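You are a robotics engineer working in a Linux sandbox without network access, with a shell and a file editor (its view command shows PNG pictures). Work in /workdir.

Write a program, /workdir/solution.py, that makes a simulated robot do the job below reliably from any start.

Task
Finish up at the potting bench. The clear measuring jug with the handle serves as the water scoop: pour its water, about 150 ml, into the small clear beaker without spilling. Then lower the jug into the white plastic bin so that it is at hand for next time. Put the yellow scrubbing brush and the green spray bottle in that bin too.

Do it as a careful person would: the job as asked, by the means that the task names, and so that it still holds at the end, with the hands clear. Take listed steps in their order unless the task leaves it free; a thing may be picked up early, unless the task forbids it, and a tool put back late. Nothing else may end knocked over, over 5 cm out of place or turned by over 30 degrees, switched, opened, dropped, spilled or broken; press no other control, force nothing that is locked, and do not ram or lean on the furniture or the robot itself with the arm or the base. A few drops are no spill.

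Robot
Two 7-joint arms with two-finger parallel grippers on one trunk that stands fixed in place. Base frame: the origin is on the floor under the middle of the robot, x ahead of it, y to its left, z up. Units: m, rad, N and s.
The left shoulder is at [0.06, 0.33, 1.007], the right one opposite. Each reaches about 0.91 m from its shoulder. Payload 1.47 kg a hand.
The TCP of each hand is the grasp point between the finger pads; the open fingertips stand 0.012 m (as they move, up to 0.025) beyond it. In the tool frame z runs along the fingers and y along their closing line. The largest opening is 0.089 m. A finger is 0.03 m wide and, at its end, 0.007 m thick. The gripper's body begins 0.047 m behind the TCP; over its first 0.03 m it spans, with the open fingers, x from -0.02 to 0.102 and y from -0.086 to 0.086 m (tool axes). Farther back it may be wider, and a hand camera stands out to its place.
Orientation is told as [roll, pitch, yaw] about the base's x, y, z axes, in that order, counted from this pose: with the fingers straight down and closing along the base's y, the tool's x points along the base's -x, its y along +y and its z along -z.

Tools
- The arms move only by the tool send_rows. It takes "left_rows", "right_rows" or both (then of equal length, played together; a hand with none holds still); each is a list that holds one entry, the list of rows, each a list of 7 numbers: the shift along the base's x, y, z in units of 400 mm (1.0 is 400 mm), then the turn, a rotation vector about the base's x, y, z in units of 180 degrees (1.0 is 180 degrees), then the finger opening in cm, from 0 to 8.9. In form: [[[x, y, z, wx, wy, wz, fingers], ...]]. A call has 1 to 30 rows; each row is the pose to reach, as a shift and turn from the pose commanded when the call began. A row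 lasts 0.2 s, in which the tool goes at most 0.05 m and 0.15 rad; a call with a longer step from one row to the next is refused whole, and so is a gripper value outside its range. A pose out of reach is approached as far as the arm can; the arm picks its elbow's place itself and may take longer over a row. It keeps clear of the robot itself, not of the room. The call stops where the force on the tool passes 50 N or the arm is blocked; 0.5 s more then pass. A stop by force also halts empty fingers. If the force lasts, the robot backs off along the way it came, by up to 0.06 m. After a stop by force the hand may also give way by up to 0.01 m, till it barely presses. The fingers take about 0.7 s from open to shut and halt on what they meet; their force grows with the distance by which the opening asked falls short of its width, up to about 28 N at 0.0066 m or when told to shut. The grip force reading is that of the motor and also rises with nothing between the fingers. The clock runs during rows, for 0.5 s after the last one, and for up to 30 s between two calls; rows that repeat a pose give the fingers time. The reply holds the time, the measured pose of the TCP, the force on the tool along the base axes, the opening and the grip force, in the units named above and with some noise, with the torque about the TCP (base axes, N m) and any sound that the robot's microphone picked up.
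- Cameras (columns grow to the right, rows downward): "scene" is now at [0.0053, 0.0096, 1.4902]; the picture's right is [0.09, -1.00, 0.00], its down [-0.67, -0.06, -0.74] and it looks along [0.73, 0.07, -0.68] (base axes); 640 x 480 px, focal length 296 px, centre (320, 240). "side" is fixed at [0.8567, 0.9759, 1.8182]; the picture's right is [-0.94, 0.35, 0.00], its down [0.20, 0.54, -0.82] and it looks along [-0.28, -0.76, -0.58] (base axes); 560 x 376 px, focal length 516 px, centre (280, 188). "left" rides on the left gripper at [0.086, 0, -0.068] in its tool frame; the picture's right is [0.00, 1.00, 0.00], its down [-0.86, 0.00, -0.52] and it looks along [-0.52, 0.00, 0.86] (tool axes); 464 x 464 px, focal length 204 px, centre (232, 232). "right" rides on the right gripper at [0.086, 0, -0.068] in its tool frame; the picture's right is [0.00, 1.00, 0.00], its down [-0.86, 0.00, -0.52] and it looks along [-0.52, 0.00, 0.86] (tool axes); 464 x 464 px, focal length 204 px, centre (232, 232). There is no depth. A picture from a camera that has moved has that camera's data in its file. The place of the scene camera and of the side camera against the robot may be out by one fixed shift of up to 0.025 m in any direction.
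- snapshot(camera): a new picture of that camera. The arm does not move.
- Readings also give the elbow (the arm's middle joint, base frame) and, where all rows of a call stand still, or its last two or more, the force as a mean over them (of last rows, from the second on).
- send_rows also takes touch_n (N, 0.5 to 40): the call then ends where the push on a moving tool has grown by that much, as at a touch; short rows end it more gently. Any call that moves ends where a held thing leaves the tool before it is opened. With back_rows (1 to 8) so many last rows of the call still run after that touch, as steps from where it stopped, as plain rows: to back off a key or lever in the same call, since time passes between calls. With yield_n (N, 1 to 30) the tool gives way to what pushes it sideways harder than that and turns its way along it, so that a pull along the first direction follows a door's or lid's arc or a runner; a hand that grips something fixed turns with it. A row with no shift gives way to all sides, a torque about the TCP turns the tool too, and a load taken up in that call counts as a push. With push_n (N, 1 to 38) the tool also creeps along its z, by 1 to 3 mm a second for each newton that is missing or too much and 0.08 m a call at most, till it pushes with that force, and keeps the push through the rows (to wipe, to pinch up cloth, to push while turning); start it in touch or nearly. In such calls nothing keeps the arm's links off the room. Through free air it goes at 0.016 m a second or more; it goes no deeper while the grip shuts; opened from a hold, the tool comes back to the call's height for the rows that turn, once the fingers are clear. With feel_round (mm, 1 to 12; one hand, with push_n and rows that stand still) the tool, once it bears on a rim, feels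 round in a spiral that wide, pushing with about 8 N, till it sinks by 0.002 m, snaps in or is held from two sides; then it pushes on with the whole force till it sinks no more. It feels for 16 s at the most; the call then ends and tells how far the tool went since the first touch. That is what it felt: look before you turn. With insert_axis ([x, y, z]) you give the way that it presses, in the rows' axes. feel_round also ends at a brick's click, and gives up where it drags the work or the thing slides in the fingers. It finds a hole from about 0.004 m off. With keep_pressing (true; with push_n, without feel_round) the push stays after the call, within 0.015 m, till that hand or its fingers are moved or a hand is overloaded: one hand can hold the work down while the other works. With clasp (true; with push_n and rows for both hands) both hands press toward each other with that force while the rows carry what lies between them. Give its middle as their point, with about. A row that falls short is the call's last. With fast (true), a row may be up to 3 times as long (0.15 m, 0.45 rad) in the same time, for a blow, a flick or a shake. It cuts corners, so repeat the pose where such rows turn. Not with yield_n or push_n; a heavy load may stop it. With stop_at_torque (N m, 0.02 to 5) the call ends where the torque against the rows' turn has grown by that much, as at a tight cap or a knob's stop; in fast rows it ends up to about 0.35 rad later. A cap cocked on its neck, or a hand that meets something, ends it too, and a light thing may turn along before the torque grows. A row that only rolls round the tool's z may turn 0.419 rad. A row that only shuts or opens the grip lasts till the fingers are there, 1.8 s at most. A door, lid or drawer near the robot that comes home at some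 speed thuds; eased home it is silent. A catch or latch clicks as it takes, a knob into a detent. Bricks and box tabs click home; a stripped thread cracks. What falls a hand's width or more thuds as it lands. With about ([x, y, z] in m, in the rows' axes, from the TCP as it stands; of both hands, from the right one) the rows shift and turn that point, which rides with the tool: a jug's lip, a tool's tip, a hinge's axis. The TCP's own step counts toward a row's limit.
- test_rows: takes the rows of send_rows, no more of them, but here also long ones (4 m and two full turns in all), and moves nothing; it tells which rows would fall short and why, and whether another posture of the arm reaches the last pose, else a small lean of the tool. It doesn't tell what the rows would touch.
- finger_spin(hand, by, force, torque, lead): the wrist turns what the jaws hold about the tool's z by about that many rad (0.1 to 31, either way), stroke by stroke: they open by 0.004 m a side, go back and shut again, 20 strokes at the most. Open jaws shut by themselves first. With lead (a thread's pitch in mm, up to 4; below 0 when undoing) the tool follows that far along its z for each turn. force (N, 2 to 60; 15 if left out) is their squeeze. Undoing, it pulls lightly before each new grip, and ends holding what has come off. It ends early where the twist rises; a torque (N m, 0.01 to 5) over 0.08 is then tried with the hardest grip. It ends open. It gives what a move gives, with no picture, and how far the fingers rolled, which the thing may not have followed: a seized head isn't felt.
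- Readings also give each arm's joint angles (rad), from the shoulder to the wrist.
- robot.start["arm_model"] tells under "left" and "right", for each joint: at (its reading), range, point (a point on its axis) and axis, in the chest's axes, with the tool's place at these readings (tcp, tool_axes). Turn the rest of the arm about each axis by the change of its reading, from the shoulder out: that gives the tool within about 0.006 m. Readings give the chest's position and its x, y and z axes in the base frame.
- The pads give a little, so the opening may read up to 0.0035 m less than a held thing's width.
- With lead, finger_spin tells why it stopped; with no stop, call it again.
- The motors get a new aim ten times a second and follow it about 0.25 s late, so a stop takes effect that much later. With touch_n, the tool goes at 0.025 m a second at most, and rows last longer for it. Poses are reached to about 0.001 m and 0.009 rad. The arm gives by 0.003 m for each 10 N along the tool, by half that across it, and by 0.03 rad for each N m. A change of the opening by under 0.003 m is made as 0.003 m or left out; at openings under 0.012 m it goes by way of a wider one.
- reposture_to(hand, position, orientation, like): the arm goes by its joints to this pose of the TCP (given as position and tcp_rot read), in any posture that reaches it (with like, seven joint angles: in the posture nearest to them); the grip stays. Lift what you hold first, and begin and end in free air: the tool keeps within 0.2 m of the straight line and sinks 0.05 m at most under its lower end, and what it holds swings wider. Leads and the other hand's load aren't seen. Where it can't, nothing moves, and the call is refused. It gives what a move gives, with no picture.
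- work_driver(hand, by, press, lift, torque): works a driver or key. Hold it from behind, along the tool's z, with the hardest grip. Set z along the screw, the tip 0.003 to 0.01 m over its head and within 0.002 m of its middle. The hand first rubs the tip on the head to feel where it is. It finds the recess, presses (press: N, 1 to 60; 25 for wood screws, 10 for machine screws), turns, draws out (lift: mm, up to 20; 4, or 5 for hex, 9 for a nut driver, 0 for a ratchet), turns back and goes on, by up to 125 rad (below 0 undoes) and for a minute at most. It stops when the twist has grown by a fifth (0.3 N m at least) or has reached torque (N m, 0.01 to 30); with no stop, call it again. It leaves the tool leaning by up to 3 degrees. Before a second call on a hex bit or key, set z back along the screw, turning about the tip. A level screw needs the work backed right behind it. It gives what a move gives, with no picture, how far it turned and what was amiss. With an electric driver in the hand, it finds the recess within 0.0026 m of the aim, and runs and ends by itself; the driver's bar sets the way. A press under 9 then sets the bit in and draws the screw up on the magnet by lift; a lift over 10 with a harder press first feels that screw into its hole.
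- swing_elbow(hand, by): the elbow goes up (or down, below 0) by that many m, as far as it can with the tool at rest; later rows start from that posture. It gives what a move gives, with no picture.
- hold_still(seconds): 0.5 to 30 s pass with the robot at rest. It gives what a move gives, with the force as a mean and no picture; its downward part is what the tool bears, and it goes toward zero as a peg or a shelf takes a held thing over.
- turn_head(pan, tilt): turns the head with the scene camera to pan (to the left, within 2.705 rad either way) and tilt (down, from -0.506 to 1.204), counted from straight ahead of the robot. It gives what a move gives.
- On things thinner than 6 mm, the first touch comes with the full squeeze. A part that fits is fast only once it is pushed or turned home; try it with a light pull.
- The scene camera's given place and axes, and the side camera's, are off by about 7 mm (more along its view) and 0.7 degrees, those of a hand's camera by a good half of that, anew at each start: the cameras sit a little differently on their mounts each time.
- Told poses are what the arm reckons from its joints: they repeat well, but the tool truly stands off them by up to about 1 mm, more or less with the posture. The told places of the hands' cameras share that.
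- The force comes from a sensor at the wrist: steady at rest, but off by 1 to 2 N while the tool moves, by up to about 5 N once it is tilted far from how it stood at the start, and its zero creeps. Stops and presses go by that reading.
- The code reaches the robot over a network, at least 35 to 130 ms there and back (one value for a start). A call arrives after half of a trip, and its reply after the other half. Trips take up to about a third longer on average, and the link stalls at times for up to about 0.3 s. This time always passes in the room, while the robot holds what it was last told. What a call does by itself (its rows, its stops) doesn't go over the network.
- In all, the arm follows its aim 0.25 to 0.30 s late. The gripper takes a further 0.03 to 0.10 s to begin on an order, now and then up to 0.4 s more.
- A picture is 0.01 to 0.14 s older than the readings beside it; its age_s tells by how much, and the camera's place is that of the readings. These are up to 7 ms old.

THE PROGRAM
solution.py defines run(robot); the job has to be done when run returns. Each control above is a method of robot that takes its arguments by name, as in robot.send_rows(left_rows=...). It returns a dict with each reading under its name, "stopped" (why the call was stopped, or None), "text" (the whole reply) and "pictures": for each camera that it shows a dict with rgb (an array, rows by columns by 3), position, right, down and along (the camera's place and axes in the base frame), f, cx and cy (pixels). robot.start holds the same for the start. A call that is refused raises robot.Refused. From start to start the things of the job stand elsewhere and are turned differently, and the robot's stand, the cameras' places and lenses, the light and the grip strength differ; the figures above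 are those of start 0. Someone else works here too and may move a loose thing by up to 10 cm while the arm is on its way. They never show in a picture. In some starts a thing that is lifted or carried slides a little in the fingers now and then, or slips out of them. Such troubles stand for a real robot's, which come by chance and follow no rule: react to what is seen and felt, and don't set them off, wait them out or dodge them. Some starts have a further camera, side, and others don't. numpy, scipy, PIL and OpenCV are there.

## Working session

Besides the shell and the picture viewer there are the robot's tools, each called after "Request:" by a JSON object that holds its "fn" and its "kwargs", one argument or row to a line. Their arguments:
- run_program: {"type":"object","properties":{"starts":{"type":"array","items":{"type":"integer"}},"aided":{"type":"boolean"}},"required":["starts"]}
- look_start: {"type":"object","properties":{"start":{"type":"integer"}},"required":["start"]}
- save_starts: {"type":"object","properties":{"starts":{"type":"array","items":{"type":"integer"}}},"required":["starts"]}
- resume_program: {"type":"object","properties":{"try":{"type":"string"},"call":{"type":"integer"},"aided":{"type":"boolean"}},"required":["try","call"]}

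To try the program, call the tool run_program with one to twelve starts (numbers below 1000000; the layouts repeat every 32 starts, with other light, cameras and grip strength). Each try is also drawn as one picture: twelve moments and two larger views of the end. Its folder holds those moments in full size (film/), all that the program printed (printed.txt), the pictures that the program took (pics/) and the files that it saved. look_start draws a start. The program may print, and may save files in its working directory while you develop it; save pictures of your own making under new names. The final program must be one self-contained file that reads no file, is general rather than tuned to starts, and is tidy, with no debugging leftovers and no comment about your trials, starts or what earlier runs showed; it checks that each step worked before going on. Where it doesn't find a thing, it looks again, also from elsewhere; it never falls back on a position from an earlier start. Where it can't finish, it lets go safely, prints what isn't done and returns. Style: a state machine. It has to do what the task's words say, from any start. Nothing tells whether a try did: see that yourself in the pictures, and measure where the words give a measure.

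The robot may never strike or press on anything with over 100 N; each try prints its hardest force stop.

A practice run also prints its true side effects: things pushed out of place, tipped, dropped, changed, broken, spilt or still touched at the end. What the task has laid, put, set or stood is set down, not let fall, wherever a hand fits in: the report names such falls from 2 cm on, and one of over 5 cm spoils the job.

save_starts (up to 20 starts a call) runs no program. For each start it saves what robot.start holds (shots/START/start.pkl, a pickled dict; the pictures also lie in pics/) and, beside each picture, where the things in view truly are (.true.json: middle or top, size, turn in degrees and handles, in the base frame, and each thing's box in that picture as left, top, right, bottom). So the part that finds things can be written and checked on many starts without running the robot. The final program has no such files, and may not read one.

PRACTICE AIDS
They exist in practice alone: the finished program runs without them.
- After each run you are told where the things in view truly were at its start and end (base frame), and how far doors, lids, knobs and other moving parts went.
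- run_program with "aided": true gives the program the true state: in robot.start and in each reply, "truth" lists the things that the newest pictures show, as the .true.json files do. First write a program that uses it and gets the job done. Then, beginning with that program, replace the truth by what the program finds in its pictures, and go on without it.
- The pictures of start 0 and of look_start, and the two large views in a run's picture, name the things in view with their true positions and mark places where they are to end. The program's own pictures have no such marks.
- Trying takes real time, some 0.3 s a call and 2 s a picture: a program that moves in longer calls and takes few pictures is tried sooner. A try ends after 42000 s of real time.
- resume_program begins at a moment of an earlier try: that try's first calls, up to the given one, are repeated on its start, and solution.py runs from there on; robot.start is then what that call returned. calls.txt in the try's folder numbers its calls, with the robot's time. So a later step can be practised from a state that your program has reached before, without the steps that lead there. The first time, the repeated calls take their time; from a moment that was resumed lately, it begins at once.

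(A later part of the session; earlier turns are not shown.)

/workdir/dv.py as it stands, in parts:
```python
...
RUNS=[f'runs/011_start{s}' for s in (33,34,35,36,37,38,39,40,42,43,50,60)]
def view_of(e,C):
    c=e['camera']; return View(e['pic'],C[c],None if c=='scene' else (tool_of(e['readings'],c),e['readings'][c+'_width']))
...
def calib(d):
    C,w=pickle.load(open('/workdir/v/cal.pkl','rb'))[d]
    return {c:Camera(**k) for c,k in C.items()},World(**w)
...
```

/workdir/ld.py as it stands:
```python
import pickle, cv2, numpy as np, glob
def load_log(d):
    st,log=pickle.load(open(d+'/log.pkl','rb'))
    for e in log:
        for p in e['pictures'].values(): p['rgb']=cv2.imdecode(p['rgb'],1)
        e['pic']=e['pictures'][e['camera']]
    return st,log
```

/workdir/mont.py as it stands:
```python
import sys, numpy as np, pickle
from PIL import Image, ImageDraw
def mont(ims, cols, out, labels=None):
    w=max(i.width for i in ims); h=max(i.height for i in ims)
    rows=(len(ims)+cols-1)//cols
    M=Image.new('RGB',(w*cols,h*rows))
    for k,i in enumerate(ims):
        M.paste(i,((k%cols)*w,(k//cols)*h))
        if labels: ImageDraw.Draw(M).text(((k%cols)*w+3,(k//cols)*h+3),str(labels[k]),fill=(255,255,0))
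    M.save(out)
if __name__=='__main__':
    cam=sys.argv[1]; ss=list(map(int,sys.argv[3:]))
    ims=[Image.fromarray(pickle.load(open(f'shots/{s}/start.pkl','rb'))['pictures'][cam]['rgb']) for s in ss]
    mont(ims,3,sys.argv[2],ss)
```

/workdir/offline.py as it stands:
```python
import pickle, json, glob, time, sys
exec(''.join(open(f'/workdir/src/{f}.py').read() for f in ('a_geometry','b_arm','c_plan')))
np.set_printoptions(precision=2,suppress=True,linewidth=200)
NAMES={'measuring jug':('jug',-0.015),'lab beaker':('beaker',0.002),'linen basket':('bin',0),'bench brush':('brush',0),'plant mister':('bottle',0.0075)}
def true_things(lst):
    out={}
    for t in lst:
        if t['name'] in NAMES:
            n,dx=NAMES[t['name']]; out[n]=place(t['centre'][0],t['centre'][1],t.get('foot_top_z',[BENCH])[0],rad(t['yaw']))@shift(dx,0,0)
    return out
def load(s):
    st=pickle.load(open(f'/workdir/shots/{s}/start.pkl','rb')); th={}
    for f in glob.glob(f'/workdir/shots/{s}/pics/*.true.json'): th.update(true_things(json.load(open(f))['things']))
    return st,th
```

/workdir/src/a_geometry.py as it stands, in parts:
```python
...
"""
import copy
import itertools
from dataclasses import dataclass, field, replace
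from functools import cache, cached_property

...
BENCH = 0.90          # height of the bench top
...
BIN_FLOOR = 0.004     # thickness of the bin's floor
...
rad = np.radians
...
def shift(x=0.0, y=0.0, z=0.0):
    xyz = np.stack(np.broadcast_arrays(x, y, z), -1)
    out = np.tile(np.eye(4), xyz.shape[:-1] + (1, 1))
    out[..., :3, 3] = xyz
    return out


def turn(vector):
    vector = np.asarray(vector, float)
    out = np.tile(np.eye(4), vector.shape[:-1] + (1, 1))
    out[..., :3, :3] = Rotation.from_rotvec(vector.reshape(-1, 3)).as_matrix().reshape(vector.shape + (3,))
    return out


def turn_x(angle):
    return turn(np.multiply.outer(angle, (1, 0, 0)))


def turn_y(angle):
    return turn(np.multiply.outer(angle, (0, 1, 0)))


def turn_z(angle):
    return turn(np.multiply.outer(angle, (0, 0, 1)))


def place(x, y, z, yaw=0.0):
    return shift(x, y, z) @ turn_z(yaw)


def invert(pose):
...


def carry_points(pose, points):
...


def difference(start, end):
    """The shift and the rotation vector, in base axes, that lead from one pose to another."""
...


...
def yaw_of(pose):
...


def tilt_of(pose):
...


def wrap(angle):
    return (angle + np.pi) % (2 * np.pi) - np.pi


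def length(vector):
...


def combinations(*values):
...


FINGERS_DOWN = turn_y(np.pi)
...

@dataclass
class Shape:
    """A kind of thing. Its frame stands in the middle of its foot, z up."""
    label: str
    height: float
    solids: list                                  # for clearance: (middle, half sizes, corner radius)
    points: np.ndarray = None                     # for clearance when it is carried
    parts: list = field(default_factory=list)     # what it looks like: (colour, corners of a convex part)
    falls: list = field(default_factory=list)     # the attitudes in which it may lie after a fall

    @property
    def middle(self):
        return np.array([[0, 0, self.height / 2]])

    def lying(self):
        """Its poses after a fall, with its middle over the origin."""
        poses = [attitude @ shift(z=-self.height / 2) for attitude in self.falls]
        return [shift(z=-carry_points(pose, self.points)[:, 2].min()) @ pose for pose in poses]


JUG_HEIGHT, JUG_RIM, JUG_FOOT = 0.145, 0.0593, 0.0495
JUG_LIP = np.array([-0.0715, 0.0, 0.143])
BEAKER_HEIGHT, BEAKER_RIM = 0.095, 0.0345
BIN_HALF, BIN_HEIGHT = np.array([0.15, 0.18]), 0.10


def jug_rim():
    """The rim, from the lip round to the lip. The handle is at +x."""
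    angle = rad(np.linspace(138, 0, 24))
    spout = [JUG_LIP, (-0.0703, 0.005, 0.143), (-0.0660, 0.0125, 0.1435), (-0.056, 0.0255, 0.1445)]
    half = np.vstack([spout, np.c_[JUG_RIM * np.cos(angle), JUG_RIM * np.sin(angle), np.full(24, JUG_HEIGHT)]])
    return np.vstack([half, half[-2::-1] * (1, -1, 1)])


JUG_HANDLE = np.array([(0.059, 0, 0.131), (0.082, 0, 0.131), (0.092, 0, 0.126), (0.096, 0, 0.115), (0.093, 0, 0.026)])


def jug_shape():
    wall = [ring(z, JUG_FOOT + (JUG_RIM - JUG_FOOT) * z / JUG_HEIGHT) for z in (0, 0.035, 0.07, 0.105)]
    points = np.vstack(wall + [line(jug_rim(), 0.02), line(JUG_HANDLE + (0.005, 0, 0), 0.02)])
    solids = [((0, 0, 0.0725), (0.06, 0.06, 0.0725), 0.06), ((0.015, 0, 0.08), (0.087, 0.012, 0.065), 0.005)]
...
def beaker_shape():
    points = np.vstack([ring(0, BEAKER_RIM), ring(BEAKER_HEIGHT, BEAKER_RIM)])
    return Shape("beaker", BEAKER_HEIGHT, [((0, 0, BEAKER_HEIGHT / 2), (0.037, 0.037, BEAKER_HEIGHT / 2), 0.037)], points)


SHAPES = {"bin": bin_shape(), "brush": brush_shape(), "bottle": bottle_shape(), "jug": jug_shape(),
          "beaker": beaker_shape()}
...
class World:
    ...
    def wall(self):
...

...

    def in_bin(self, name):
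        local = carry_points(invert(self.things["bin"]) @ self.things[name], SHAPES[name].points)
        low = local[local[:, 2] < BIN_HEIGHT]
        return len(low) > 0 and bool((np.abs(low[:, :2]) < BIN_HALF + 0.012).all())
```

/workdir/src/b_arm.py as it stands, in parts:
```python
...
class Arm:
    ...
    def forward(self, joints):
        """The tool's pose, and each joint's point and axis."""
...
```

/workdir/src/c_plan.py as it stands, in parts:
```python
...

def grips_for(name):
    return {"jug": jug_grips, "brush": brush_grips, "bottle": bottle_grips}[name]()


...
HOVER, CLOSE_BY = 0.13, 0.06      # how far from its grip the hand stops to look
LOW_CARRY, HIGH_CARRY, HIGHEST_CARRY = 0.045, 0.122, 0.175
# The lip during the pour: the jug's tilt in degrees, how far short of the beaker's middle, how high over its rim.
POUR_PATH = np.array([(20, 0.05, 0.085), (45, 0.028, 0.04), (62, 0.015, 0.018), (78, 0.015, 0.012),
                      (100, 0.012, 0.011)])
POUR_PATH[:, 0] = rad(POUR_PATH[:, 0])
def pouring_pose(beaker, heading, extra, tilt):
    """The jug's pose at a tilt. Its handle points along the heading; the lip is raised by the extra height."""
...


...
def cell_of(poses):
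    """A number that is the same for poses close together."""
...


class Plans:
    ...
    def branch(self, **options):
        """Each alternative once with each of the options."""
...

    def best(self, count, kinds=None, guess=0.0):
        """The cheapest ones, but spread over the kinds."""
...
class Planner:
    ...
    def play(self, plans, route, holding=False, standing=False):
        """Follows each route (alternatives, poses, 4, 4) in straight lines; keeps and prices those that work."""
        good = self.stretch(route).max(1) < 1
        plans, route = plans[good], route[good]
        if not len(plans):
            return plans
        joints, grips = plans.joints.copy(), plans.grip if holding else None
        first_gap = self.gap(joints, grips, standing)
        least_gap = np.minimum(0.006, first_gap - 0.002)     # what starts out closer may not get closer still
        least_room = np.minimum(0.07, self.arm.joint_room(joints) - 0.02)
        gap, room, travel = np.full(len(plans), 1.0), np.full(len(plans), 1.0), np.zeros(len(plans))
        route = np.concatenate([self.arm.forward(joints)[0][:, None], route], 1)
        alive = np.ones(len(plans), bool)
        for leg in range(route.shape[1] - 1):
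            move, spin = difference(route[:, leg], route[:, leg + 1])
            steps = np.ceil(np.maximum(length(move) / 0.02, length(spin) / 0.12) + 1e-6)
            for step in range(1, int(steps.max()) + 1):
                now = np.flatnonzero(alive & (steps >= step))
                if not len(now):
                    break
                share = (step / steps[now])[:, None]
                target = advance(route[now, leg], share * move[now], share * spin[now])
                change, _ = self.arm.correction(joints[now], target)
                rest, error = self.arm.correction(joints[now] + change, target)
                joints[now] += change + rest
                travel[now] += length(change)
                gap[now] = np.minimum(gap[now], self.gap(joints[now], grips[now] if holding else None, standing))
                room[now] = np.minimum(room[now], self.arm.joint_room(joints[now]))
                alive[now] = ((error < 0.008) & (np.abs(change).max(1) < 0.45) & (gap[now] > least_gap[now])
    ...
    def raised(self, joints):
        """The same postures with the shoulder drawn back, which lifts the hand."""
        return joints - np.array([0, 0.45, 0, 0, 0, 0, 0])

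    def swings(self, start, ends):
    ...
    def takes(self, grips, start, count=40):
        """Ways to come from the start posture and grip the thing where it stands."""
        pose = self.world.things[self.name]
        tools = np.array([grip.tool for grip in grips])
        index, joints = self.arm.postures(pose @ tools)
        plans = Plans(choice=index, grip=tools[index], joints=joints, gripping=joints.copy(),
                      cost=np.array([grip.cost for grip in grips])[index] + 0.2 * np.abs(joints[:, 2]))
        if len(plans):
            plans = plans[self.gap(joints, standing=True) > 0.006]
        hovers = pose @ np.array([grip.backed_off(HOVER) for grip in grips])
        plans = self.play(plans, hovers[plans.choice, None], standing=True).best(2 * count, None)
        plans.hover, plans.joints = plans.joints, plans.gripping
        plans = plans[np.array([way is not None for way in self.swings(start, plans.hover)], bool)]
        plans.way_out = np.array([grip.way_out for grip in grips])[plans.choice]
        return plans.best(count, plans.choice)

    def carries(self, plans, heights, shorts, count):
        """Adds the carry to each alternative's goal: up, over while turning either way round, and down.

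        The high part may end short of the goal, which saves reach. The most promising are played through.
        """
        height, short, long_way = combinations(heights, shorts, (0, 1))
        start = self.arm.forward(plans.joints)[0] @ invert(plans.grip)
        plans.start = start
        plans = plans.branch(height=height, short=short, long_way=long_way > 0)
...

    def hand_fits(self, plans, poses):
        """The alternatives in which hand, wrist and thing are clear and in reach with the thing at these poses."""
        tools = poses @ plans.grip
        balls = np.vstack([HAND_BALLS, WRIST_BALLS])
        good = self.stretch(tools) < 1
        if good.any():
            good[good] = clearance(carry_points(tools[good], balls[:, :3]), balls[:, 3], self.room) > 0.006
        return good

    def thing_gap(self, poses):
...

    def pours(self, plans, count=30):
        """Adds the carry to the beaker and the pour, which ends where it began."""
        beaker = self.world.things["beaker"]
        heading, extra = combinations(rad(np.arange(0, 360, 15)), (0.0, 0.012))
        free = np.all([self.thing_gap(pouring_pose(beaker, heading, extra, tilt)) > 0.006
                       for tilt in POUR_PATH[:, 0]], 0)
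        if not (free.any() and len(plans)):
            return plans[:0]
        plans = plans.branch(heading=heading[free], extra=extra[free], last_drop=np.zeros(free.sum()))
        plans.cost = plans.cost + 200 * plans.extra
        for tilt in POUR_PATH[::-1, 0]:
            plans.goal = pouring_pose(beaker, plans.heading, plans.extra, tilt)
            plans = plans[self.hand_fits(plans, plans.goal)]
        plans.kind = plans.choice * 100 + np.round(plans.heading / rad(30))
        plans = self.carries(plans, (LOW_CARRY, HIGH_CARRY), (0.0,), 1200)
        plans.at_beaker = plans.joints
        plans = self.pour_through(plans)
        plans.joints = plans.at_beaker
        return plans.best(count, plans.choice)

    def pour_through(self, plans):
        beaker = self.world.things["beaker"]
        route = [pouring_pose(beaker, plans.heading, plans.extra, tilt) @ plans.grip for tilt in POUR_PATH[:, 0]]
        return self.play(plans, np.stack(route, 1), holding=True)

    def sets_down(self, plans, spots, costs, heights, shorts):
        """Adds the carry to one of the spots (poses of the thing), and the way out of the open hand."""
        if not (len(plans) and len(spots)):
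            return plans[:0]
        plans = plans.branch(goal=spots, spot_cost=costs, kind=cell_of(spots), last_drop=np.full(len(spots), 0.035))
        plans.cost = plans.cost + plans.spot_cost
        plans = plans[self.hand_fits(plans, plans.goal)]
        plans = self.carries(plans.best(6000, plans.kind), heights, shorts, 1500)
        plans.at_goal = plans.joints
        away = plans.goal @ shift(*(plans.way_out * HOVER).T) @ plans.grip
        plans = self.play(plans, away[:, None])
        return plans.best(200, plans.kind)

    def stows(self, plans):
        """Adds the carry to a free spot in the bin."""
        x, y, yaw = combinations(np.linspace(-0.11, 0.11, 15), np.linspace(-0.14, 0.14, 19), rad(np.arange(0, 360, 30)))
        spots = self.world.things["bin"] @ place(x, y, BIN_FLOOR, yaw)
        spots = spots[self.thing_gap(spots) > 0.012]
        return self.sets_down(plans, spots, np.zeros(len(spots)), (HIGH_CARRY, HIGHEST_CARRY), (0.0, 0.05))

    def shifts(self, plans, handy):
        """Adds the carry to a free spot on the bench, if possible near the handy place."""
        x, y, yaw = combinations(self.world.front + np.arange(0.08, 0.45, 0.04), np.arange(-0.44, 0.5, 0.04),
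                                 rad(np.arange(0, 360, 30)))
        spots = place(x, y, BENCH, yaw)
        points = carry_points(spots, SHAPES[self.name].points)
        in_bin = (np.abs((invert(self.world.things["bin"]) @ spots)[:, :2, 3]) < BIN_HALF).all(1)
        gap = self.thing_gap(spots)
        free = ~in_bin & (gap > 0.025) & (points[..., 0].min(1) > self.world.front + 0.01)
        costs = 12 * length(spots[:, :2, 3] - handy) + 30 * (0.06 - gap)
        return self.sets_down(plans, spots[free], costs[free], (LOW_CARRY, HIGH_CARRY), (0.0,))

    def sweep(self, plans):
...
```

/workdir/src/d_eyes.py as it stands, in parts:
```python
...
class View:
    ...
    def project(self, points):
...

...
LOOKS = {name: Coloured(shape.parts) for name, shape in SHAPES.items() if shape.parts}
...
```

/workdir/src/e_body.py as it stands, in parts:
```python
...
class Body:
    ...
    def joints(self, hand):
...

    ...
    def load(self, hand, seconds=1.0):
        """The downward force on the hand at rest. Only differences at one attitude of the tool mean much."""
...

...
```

View /workdir/v/a.png

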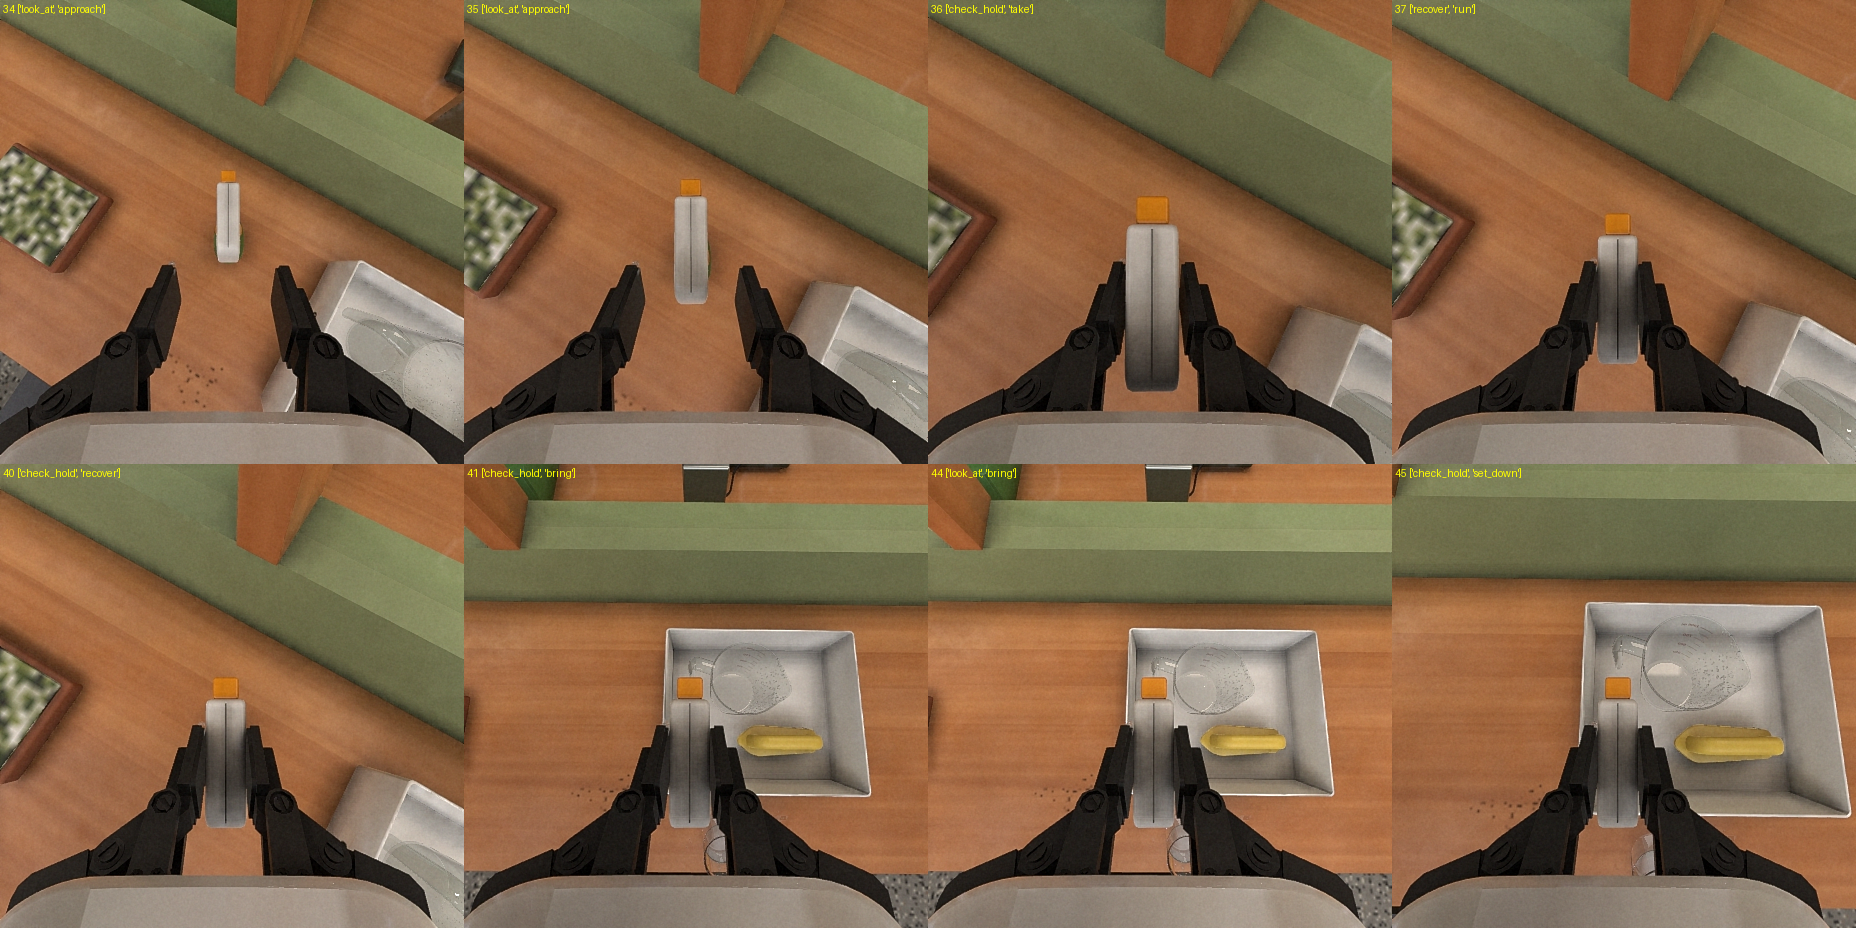

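```bash
cd /workdir && cat >> dv.py <<'EOF'
def overlay(v,rgb,name,P,scale=1,col=(0,255,255)):
    im=cv2.resize(rgb,None,fx=scale,fy=scale,interpolation=cv2.INTER_CUBIC).copy()
    if SHAPES[name].parts:
        for _,part in SHAPES[name].parts:
            px=(v.project(carry_points(P,part))+0.5)*scale-0.5
            cv2.polylines(im,[cv2.convexHull(np.round(np.clip(px,-3000,3000)*8).astype(np.int32))],True,col,1,cv2.LINE_AA,3)
    else:
        for c in LOOKS[name].curves:
            px=(v.project(carry_points(P,c.points))+0.5)*scale-0.5
            for p in px: cv2.circle(im,tuple(int(x) for x in np.round(np.clip(p,-3000,3000))),1,col,-1)
    return im
EOF
cat > t3.py <<'EOF'
from dv import *
ims=[];lab=[]
for s,ii in ((33,(35,36)),(40,(33,34)),(43,(35,36)),(50,(35,36))):
    d=f'runs/011_start{s}'; st,log=load_log(d); C,w0=calib(d)
    for i in ii:
        e=log[i]; v=view_of(e,C); P=true_things(e['truth'])['bottle']
        ims.append(Image.fromarray(overlay(v,e['pic']['rgb'],'bottle',P,2)[150:850,230:700])); lab.append(f'{s} {i}')
mont(ims,4,'v/a.png',lab)
EOF
python3 t3.py
```

```text
(no output)
```

View /workdir/v/a.png

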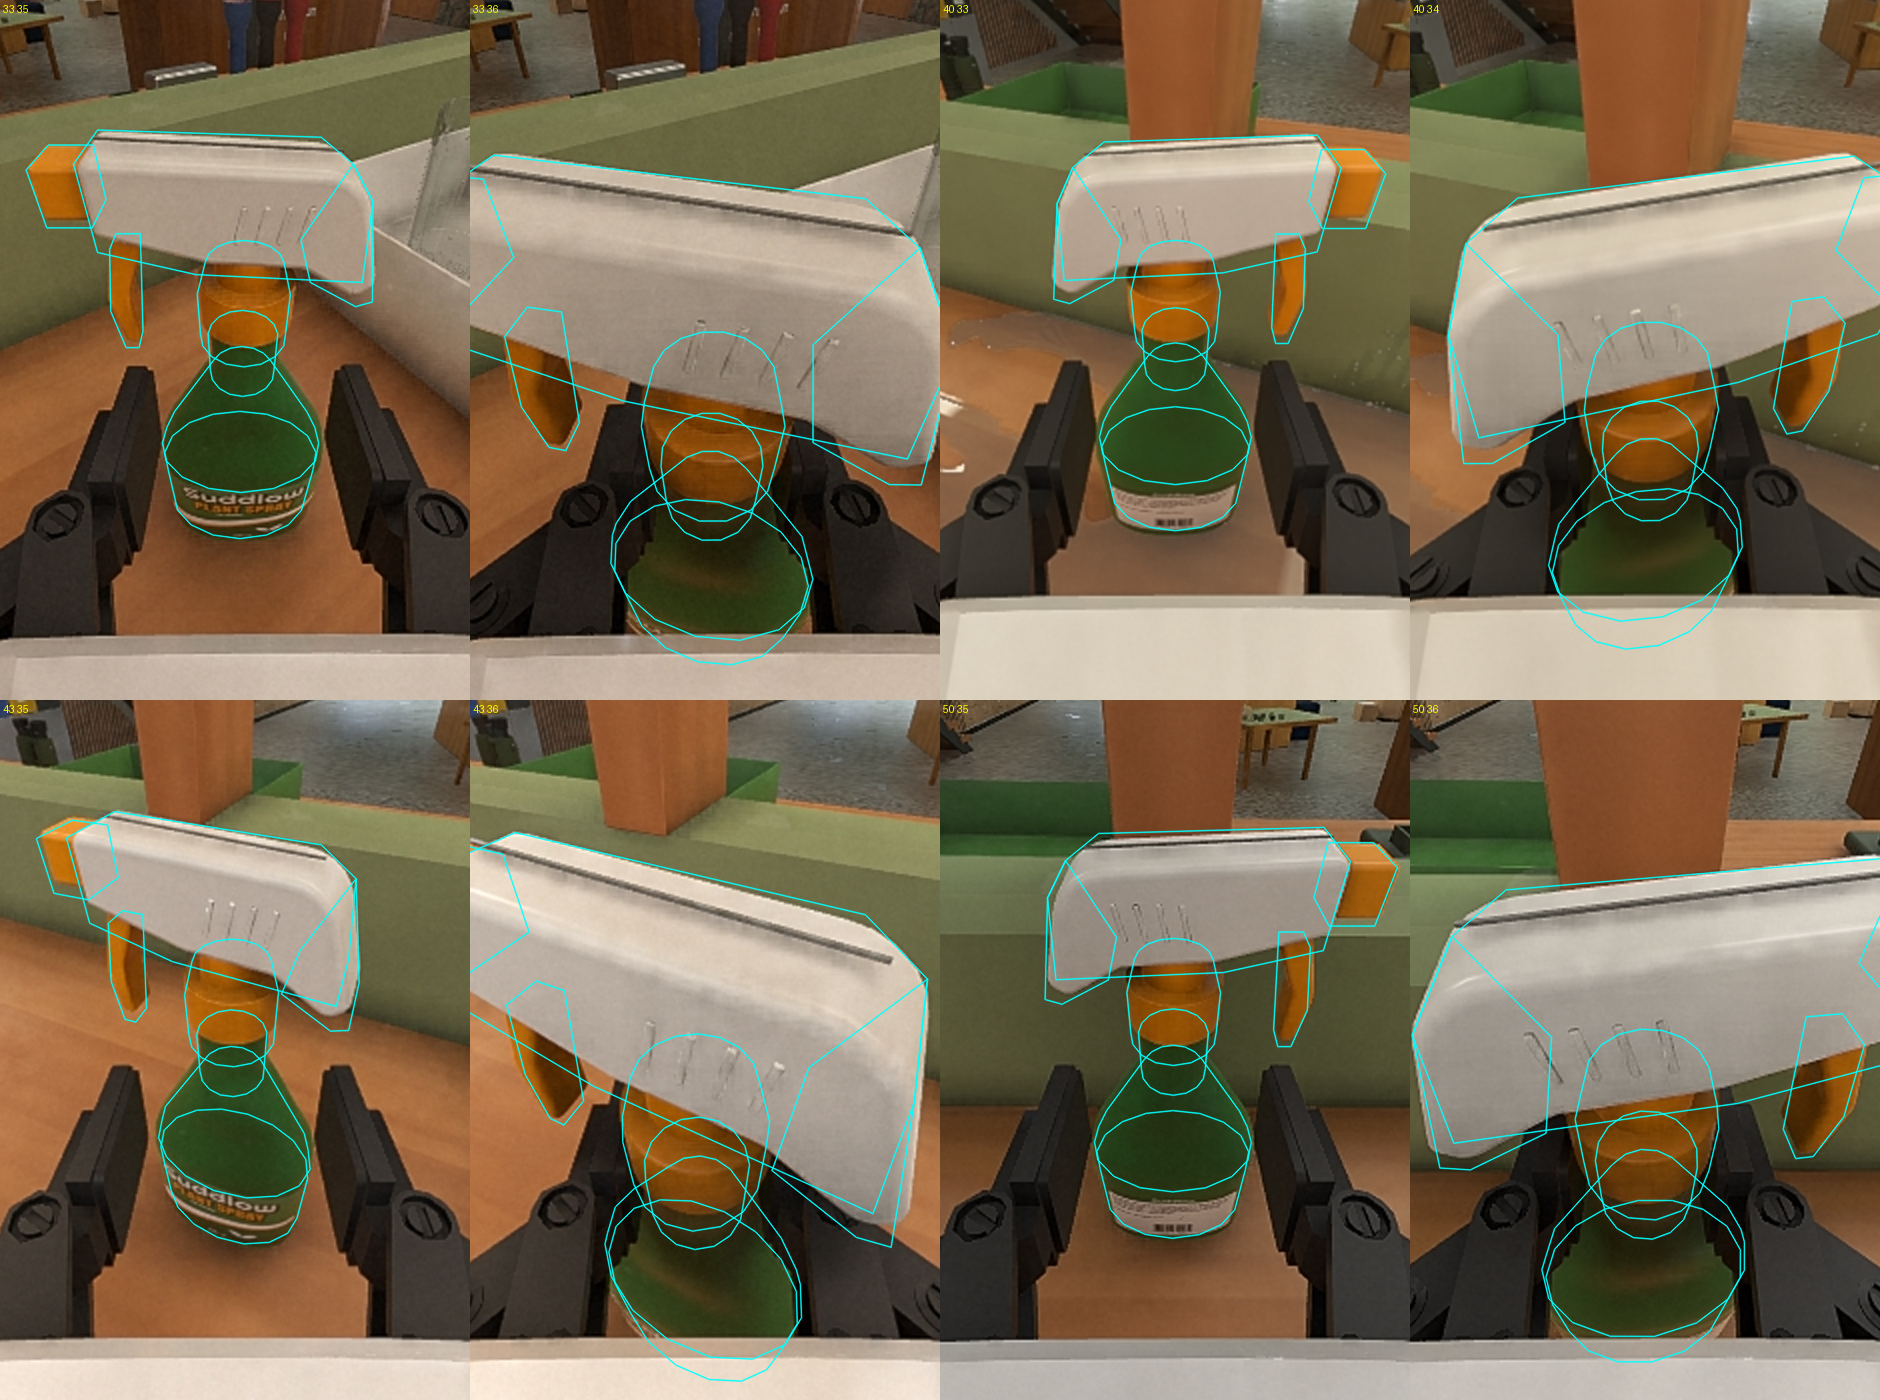

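```bash
cd /workdir && grep -h "no clear swing\|no pour\|MOVED\|no way" runs/011*/printed.txt | cut -c1-100 | sort | uniq -c; cat > t3.py <<'EOF'
from dv import *
txt=None
for d in RUNS:
    calls=pickle.load(open(d+'/calls.pkl','rb')); out=[]
    for i,c in enumerate(calls):
        if 'lower_to_touch' in c['tags'] and c['reply']['stopped']:
            h='left' if 'left_rows' in c['args'] else 'right'; txt=c['reply']['stopped']
            prev=[x for x in calls[:i] if x['name']=='send_rows'][-1]['reply']
            out.append(f"{prev[h+'_contact_force'][2]}>{c['reply'][h+'_contact_force'][2]}>{calls[i+2]['reply'][h+'_contact_force'][2]}")
        if 'take' in c['tags'] and c['args'].get('touch_n'):
            h='left' if 'left_rows' in c['args'] else 'right'
            if abs(c['reply'][h+'_position'][2]-1.052)<0.002: out.append(f"collar F {c['reply'][h+'_contact_force']} M {c['reply'][h+'_moment']}")
    print(d[-2:],out)
print(txt)
print([c['reply']['text'] for c in calls if c['name']=='hold_still'][1])
EOF
python3 t3.py
```

```text
      2    MOVED brush None
      3   trouble: reposture_to was refused: it found no way there; nothing moved
33 ['-1.7>0.6>-0.4', '-1.4>1.4>-0.2', 'collar F [2.6, -3.5, -2.2] M [-0.08, -0.13, 0.06]', '-7.7>-5.4>-2.2']
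34 ['-1.6>0.1>-0.1', '-0.8>0.7>0.2', '-5.4>-3.4>-0.6']
35 ['0.3>1.8>1.8', '-1.5>0.5>0.3', '-4.7>-1.9>0.6']
36 ['-1.6>0.2>0.1', '-1.7>0.2>0.3', '-0.9>-0.1>-0.3', '-5.5>-2.9>-0.3']
37 ['-1.6>-0.3>-0.2', '-1.6>-1.3>-0.2']
38 ['-1.9>-0.1>-0.1', '-1.6>0.5>-0.2']
39 ['-2.1>-0.1>-0.3', '-1.1>-0.2>0.0', '-5.8>-3.4>-0.7']
40 ['-1.4>-0.2>0.0', 'collar F [-1.1, 1.9, 1.7] M [-0.07, 0.2, -0.11]', '-3.9>-1.0>2.0']
42 ['-3.5>-2.1>-0.3', '-1.7>0.2>-0.2', '-1.4>-0.9>-0.3', '-5.6>-2.9>-0.1']
43 ['-1.1>0.8>0.4', '-0.3>1.1>0.7', 'collar F [-0.6, -0.9, 0.9] M [-0.09, 0.09, 0.05]', '-5.0>-2.7>-1.1']
50 ['-1.8>0.1>-0.1', '-0.9>0.3>0.3', 'collar F [-1.2, 0.4, -0.6] M [0.01, -0.06, 0.04]', '-5.1>-2.9>0.1']
60 ['-2.1>-0.3>-0.6', '-1.5>0.4>0.0', '-5.4>-2.5>-0.3']
stopped in row 11 (left hand): the force on the tool changed by as much as was asked; the commanded pose now lies on the row's line, as far along as the tool got
time_s: 38.8
left_position: [0.2999, 0.5802, 1.2803]
left_tcp_rot: [-0.003, 0.899, 2.592]
left_contact_force: [-2.2, 0.0, -0.9]
left_mean force: [-2.14, 0.04, -0.88]
left_moment: [-0.07, -0.26, 0.18]
left_width: 0.0888
left_grasp_force: 0.1
left_joint angles: [-0.845, -0.347, -0.415, 1.714, 0.778, 1.864, -1.581]
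left_elbow: [0.0079, 0.303, 1.2991]
right_position: [0.5631, 0.2519, 1.0322]
right_tcp_rot: [-0.122, 0.784, -1.74]
right_contact_force: [0.7, -0.3, -1.0]
right_mean force: [0.59, -0.27, -1.06]
right_moment: [0.11, 0.08, 0.05]
right_width: 0.0436
right_grasp_force: 0.1
right_joint angles: [0.559, 0.716, 0.288, 1.138, 0.529, 0.819, -0.997]
right_elbow: [0.247, -0.1948, 1.1951]
chest position: [0.0001, -0.0001, 1.0071]
chest axes: [[1.0, 0.0, 0.0], [0.0, 1.0, 0.0], [0.0, 0.0, 1.0]]
head pan, tilt: [0.0, 0.723]
```

```bash
cd /workdir && mkdir -p old/v2 && cp src/* old/v2/ && python3 - <<'EOF'
import re
p='src/a_geometry.py'; s=open(p).read()
s=s.replace("import copy\n","").replace("from functools import cache, cached_property","from functools import cache")
s=s.replace('''def wrap(angle):''','''def has_fallen(pose):
    return tilt_of(pose) > rad(40)


def wrap(angle):''')
s=s.replace('''    def lying(self):
        """Its poses after a fall, with its middle over the origin."""
        poses = [attitude @ shift(z=-self.height / 2) for attitude in self.falls]
        return [shift(z=-carry_points(pose, self.points)[:, 2].min()) @ pose for pose in poses]
''','''    def lowest(self, poses):
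        return (poses[..., 2, :3] @ self.points.T).min(-1) + poses[..., 2, 3]

    def lying(self):
        """Its poses after a fall, with its middle over the origin."""
        poses = [attitude @ shift(z=-self.height / 2) for attitude in self.falls]
        return [shift(z=-self.lowest(pose)) @ pose for pose in poses]
''')
s=s.replace('''    return Shape("beaker", BEAKER_HEIGHT, [((0, 0, BEAKER_HEIGHT / 2), (0.037, 0.037, BEAKER_HEIGHT / 2), 0.037)], points)''',
'''    solids = [((0, 0, BEAKER_HEIGHT / 2), (0.037, 0.037, BEAKER_HEIGHT / 2), 0.037)]
    return Shape("beaker", BEAKER_HEIGHT, solids, points)''')
s=s.replace('''    def in_bin(self, name):
        local = carry_points(invert(self.things["bin"]) @ self.things[name], SHAPES[name].points)
        low = local[local[:, 2] < BIN_HEIGHT]
        return len(low) > 0 and bool((np.abs(low[:, :2]) < BIN_HALF + 0.012).all())
''','''    def without(self, name):
        return replace(self, things={other: pose for other, pose in self.things.items() if other != name})

    def within_walls(self, name, poses, leeway=0.0):
        """Whether the thing, at these poses, reaches below the bin's rim, and only inside the bin."""
        local = carry_points(invert(self.things["bin"]) @ poses, SHAPES[name].points)
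        low, inside = local[..., 2] < BIN_HEIGHT, (np.abs(local[..., :2]) < BIN_HALF + leeway).all(-1)
        return low.any(-1) & (inside | ~low).all(-1)

    def in_bin(self, name):
        return {name, "bin"} <= self.things.keys() and bool(self.within_walls(name, self.things[name], 0.012))
''')
open(p,'w').write(s)

p='src/c_plan.py'; s=open(p).read()
a=s.index('@dataclass\nclass Grip'); b=s.index('def grips_for')
s=s[:a]+'''@dataclass
class Grip:
    tool: np.ndarray       # the tool's pose in the thing's frame
    way_out: np.ndarray    # the direction, in the thing's frame, from which the hand comes
    opening: float         # of the fingers, before and after
    width: float           # what they read when shut on it
    play: tuple            # how far it may slide sideways, pivot on the pads, and turn about its own axis
    cost: float

    def backed_off(self, distance):
        return shift(*self.way_out * distance) @ self.tool


def make_grip(tool, opening, width, cost, rise=0.0, play=(0.004, 0.04, 0.01)):
    way_out = (0, 0, rise) - tool[:3, 2]
    return Grip(tool, way_out / length(way_out), opening, width, play, cost)


def jug_grip(around, lean, side, cost):
    """A deep pinch of the wall. It holds far more twist than a pinch of the narrow handle."""
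    depth = 0.111 + 0.023 * lean
    at = shift(0.048 + 0.066 * depth, side * 0.0065 * np.sin(lean), depth)
    tool = turn_z(around) @ at @ turn_y(rad(5)) @ turn_z(side * np.pi / 2) @ turn_y(lean) @ FINGERS_DOWN
    return make_grip(tool, 0.044, 0.007, cost, rise=0.7, play=(0.0005, 0.13, 0.1))


def pouring_grips():
    """Beside the handle, leaning toward the spout, so that the hand's camera has the lip in view."""
    return [jug_grip(-side * rad(around), rad(lean), side, 0.01 * abs(around - 75) + 0.02 * abs(lean - 30))
            for side in (-1, 1) for around in (50, 75, 100) for lean in (25, 35, 45)]


def jug_grips():
    return [jug_grip(rad(way * around), rad(lean), side, 0.01 * abs(lean - 25))
            for way in (-1, 1) for around in (45, 80, 115) for side in (-1, 1) for lean in (5, 25, 45)]


def brush_grips():
    """By its handle, or by the edge of its block if it lies on its side."""
    grips = [make_grip(place(-0.006, 0, 0.070, end) @ turn_y(rad(lean)) @ FINGERS_DOWN, 0.056, 0.0255,
                       0.015 * abs(lean - 10), rise=0.5)
             for end in (0, np.pi) for lean in (-15, 0, 15, 30, 45)]
    for side, end, lean in itertools.product((-1, 1), (0, np.pi), (0, 20, 40)):
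        edge = shift(-0.005, side * 0.026, 0.017) @ turn_x(-side * rad(95))
        grips.append(make_grip(edge @ turn_z(end) @ turn_y(rad(lean)) @ FINGERS_DOWN, 0.06, 0.036, 2.0))
    return grips


def bottle_grips():
    """By the collar, where the head catches on the fingers if it slides; by the head; by the body if it lies.

    None of them touches the trigger.
    """
    grips = []
    for side, around in itertools.product((-1, 1), (25, 45, 65, 85)):
        tool = place(0, 0, 0.152, side * rad(around)) @ turn_y(rad(78)) @ FINGERS_DOWN @ shift(z=-0.01)
        grips.append(make_grip(tool, 0.056 if around < 50 else 0.046, 0.032, 0.015 * around, play=(0.002, 0.03, 0.2)))
    for end, lean in itertools.product((0, np.pi), rad([-15, 0, 20, 40, 55, 70])):
        x, z = -0.014 * np.sin(lean) * bool(end), 0.184 + 0.025 * np.cos(lean) + 0.015 * abs(np.sin(lean))
        grips.append(make_grip(place(x, 0, z, end) @ turn_y(lean) @ FINGERS_DOWN, 0.056, 0.024, 3.5, rise=0.3))
    for side, end, lean in itertools.product((-1, 1), (0, np.pi), (60, 75, 90, 110)):
        tool = place(0, 0, 0.058, side * np.pi / 2) @ turn_y(rad(lean)) @ turn_z(end) @ FINGERS_DOWN
        grips.append(make_grip(tool, 0.089, 0.082, 8.0))
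    return grips


'''+s[b:]
s=s.replace('''LOW_CARRY, HIGH_CARRY, HIGHEST_CARRY = 0.045, 0.122, 0.175
''','''LAST_DROP = 0.035                 # how far over its spot a thing is when it starts straight down
# Heights of a carried thing's foot over the bench, each with its cost.
OVER_BENCH = ((0.045, 0.0), (0.125, 2.5))
OVER_RIM = ((0.122, 2.2), (0.142, 0.7), (0.185, 1.1))
''')
s=s.replace("(45, 0.028, 0.04), (62, 0.015, 0.018), (78, 0.015, 0.012),\n                      (100, 0.012, 0.011)])","(45, 0.028, 0.042), (62, 0.016, 0.021), (78, 0.016, 0.014),\n                      (100, 0.012, 0.013)])")
s=s.replace('''        return joints - np.array([0, 0.45, 0, 0, 0, 0, 0])
''','''        joints = joints.copy()
        joints[..., 1] = np.clip(FARTHEST_BACK, joints[..., 1] - 0.45, joints[..., 1])
        return joints
''')
s=s.replace('''        plans = self.play(plans, hovers[plans.choice, None], standing=True).best(2 * count, None)
''','''        plans = self.play(plans, hovers[plans.choice, None], standing=True)
        plans = plans[plans.joints[:, 1] > FARTHEST_BACK]
        plans = plans.best(2 * count, plans.choice)
''')
a=s.index('    def carries(self'); b=s.index('    def hand_fits')
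s=s[:a]+'''    def attitudes(self, start, goal, shares):
        """The thing's tilt on the way, without its yaw and with its lowest point at zero: (count, shares, 4, 4)."""
        first, last = (difference(turn_z(yaw_of(pose)), pose)[1][:, None] @ turn_z(yaw_of(pose))[:, :3, :3]
                       * has_fallen(pose)[:, None, None] for pose in (start, goal))
        tilted = turn(first + shares[:, None] * (last - first))
        return shift(z=-SHAPES[self.name].lowest(tilted)) @ tilted

    def carries(self, plans, heights, shorts, count):
        """Adds the carry to each alternative's goal: up, over while turning either way round, and down.

        The high part may end short of the goal, which saves reach. The most promising are played through.
        """
        if not len(plans):
            return plans
        shares = np.linspace(0, 1, 4)
        plans.start = self.arm.forward(plans.joints)[0] @ invert(plans.grip)
        plans.tilted_grips = self.attitudes(plans.start, plans.goal, shares) @ plans.grip[:, None]
        level, short, long_way = combinations(range(len(heights)), shorts, (0, 1))
        height, height_cost = np.array(heights)[level.astype(int)].T
        plans = plans.branch(height=height, height_cost=height_cost, short=short, long_way=long_way > 0)
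        swing = wrap(yaw_of(plans.goal) - yaw_of(plans.start))
        plans.swing = np.where(plans.long_way, swing - np.copysign(2 * np.pi, swing), swing)
        plans = plans[np.abs(plans.swing) < 4.5]
        first, last = (plans.start @ plans.grip)[:, None, :2, 3], (plans.goal @ plans.grip)[:, None, :2, 3]
        outward = last - self.arm.shoulder[:2]
        last = last - plans.short[:, None, None] * outward / length(outward)[..., None]
        yaws = yaw_of(plans.start)[:, None] + shares * plans.swing[:, None]
        over = place(0, 0, BENCH + plans.height[:, None], yaws) @ plans.tilted_grips
        over[..., :2, 3] = first + shares[:, None] * (last - first)
        down = np.stack([shift(z=plans.last_drop) @ plans.goal, plans.goal], 1) @ plans.grip[:, None]
        plans.route = np.concatenate([over, down], 1)
        over_edge = self.world.front + 0.04 - (plans.route @ invert(plans.grip)[:, None])[..., 0, 3].min(1)
        plans.cost = plans.cost + plans.height_cost + 8 * plans.short + 30 * np.maximum(over_edge, 0)
        stretch = self.stretch(plans.route).max(1)
        guess = (0.4 * np.abs(plans.swing) + 3 * stretch ** 2)[stretch < 1]
        plans = plans[stretch < 1]
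        plans = plans.best(count, plans.kind * 10 + np.round(50 * plans.height), guess)
        return self.play(plans, plans.route, holding=True)

'''+s[b:]
s=s.replace("self.carries(plans, (LOW_CARRY, HIGH_CARRY), (0.0,), 1200)","self.carries(plans, OVER_BENCH, (0.0,), 1200)")
s=s.replace('''        plans.at_beaker = plans.joints
        plans = self.pour_through(plans)
        plans.joints = plans.at_beaker
        return plans.best(count, plans.choice)

    def pour_through(self, plans):
        beaker = self.world.things["beaker"]
        route = [pouring_pose(beaker, plans.heading, plans.extra, tilt) @ plans.grip for tilt in POUR_PATH[:, 0]]
        return self.play(plans, np.stack(route, 1), holding=True)
''','''        if not len(plans):
            return plans
        plans.at_beaker = plans.joints
        route = [pouring_pose(beaker, plans.heading, plans.extra, tilt) @ plans.grip for tilt in POUR_PATH[:, 0]]
        plans = self.play(plans, np.stack(route, 1), holding=True)
        plans.joints = plans.at_beaker
        return self.priced_to_the_bin(plans.best(count, plans.choice))

    def priced_to_the_bin(self, pours):
        """The pours, best first, with the cost of stowing the jug afterwards: at once, or after a new grip."""
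        pours.number = np.arange(len(pours))
        stows, costs = self.stows(pours), pours.cost + REGRIP_COST
        if len(stows):
            np.minimum.at(costs, stows.number, stows.cost)
        pours.cost = costs
        return pours.best(len(pours))
''').replace("def pours(self, plans, count=30):","def pours(self, plans, count=8):")
s=s.replace('''LAST_DROP = 0.035 ''','''FARTHEST_BACK = -0.75             # of the shoulder's second joint, in a posture that is reached by the joints
REGRIP_COST, LYING_COST = 8.0, 14.0
LAST_DROP = 0.035 ''')
s=s.replace('''        plans = plans.branch(goal=spots, spot_cost=costs, kind=cell_of(spots), last_drop=np.full(len(spots), 0.035))
''','''        plans = plans.branch(goal=spots, spot_cost=costs, kind=cell_of(spots),
                             last_drop=np.full(len(spots), LAST_DROP))
''')
s=s.replace('''        plans.at_goal = plans.joints
        away''','''        if not len(plans):
            return plans
        plans.at_goal = plans.joints
        away''')
a=s.index('    def stows(self'); b=s.index('    def shifts(self')
s=s[:a]+'''    def stows(self, plans):
        """Adds the carry to a free spot in the bin. Only what has fallen over may be laid there."""
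        x, y, yaw = combinations(np.linspace(-0.11, 0.11, 15), np.linspace(-0.14, 0.14, 19), np.arange(12) * rad(30))
        spots = self.world.things["bin"] @ place(x, y, BIN_FLOOR, yaw)
        if has_fallen(self.world.things[self.name]):
            spots = np.vstack([spots] + [spots @ attitude for attitude in SHAPES[self.name].lying()])
        spots = spots[self.world.within_walls(self.name, spots)]
        spots = spots[self.thing_gap(spots) > 0.012] if len(spots) else spots
        return self.sets_down(plans, spots, LYING_COST * has_fallen(spots), OVER_RIM, (0.0, 0.05))

'''+s[b:]
s=s.replace('''        in_bin = (np.abs((invert(self.world.things["bin"]) @ spots)[:, :2, 3]) < BIN_HALF).all(1)
        gap = self.thing_gap(spots)
        free = ~in_bin & (gap > 0.025) & (points[..., 0].min(1) > self.world.front + 0.01)
''','''        gap = self.thing_gap(spots)
        free = (gap > 0.025) & (points[..., 0].min(1) > self.world.front + 0.01)
        if "bin" in self.world.things:
            free &= ~self.world.within_walls(self.name, spots, 0.06)
''').replace("costs[free], (LOW_CARRY, HIGH_CARRY), (0.0,))","costs[free], OVER_BENCH, (0.0,))")
open(p,'w').write(s)
EOF
cat op1.py
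```

```text
from offline import *
for s in map(int,sys.argv[1:]) if len(sys.argv)>1 else range(32):
    st,th=load(s); arms={h:Arm(st,h) for h in HANDS}
    far=max(carry_points(th['bin'],SHAPES['bin'].parts[0][1])[:,0].max()+0.02,th['bottle'][0,3]+0.06,0.9)
    w=World(far-0.6,-0.65,th,[])
    park={h:arms[h].posture_at(0.2,0.62,1.27,0.6,0.3) for h in HANDS}
    look={h:arms[h].posture_at(0.40,0.33,1.27,-0.3,0.5) for h in HANDS}
    def P(h,n,w): 
        o='left' if h=='right' else 'right'; return Planner(arms[h],w,arms[o].solids(park[o]),n)
    def direct(h,n,w):
        p=P(h,n,w); return p,p.stows(p.takes(grips_for(n),look[h],8))
    t=time.time(); msg=f'{s}: '
    p=P('left','jug',w); a=p.takes(pouring_grips(),look['left']); b=p.pours(a)
    c=p.stows(b.best(8,b.choice))
    msg+=f'jug {len(a)} {len(b)} {len(c)} '
    if len(b): msg+=f'pour {b.cost[0]:.1f} '
    if not len(c):
        w=w.moved('jug',place(0.45,0.05,BENCH,0)); msg+='R '; c=direct('right','jug',w)[1]
    if len(c): 
        c0=c.cost.min(); c=leave_room('jug',c,[direct('right','brush',w),direct('left','bottle',w)])
        msg+=f'cost {c0:.1f} {c.cost[0]:.1f} g{c.choice[0]} '; w=w.moved('jug',c.goal[0])
    msg+=f'({time.time()-t:.0f}s) | '
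    for h,n in (('right','brush'),('left','bottle')):
        t=time.time(); c=direct(h,n,w)[1]
        msg+=f'{n} {len(c)} '
        if len(c): 
            if n=='brush': c=leave_room(n,c,[direct('left','bottle',w)])
            msg+=f'cost {c.cost[0]:.1f} g{c.choice[0]} '; w=w.moved(n,c.goal[0])
        msg+=f'({time.time()-t:.0f}s) | '
    print(msg,flush=True)
```

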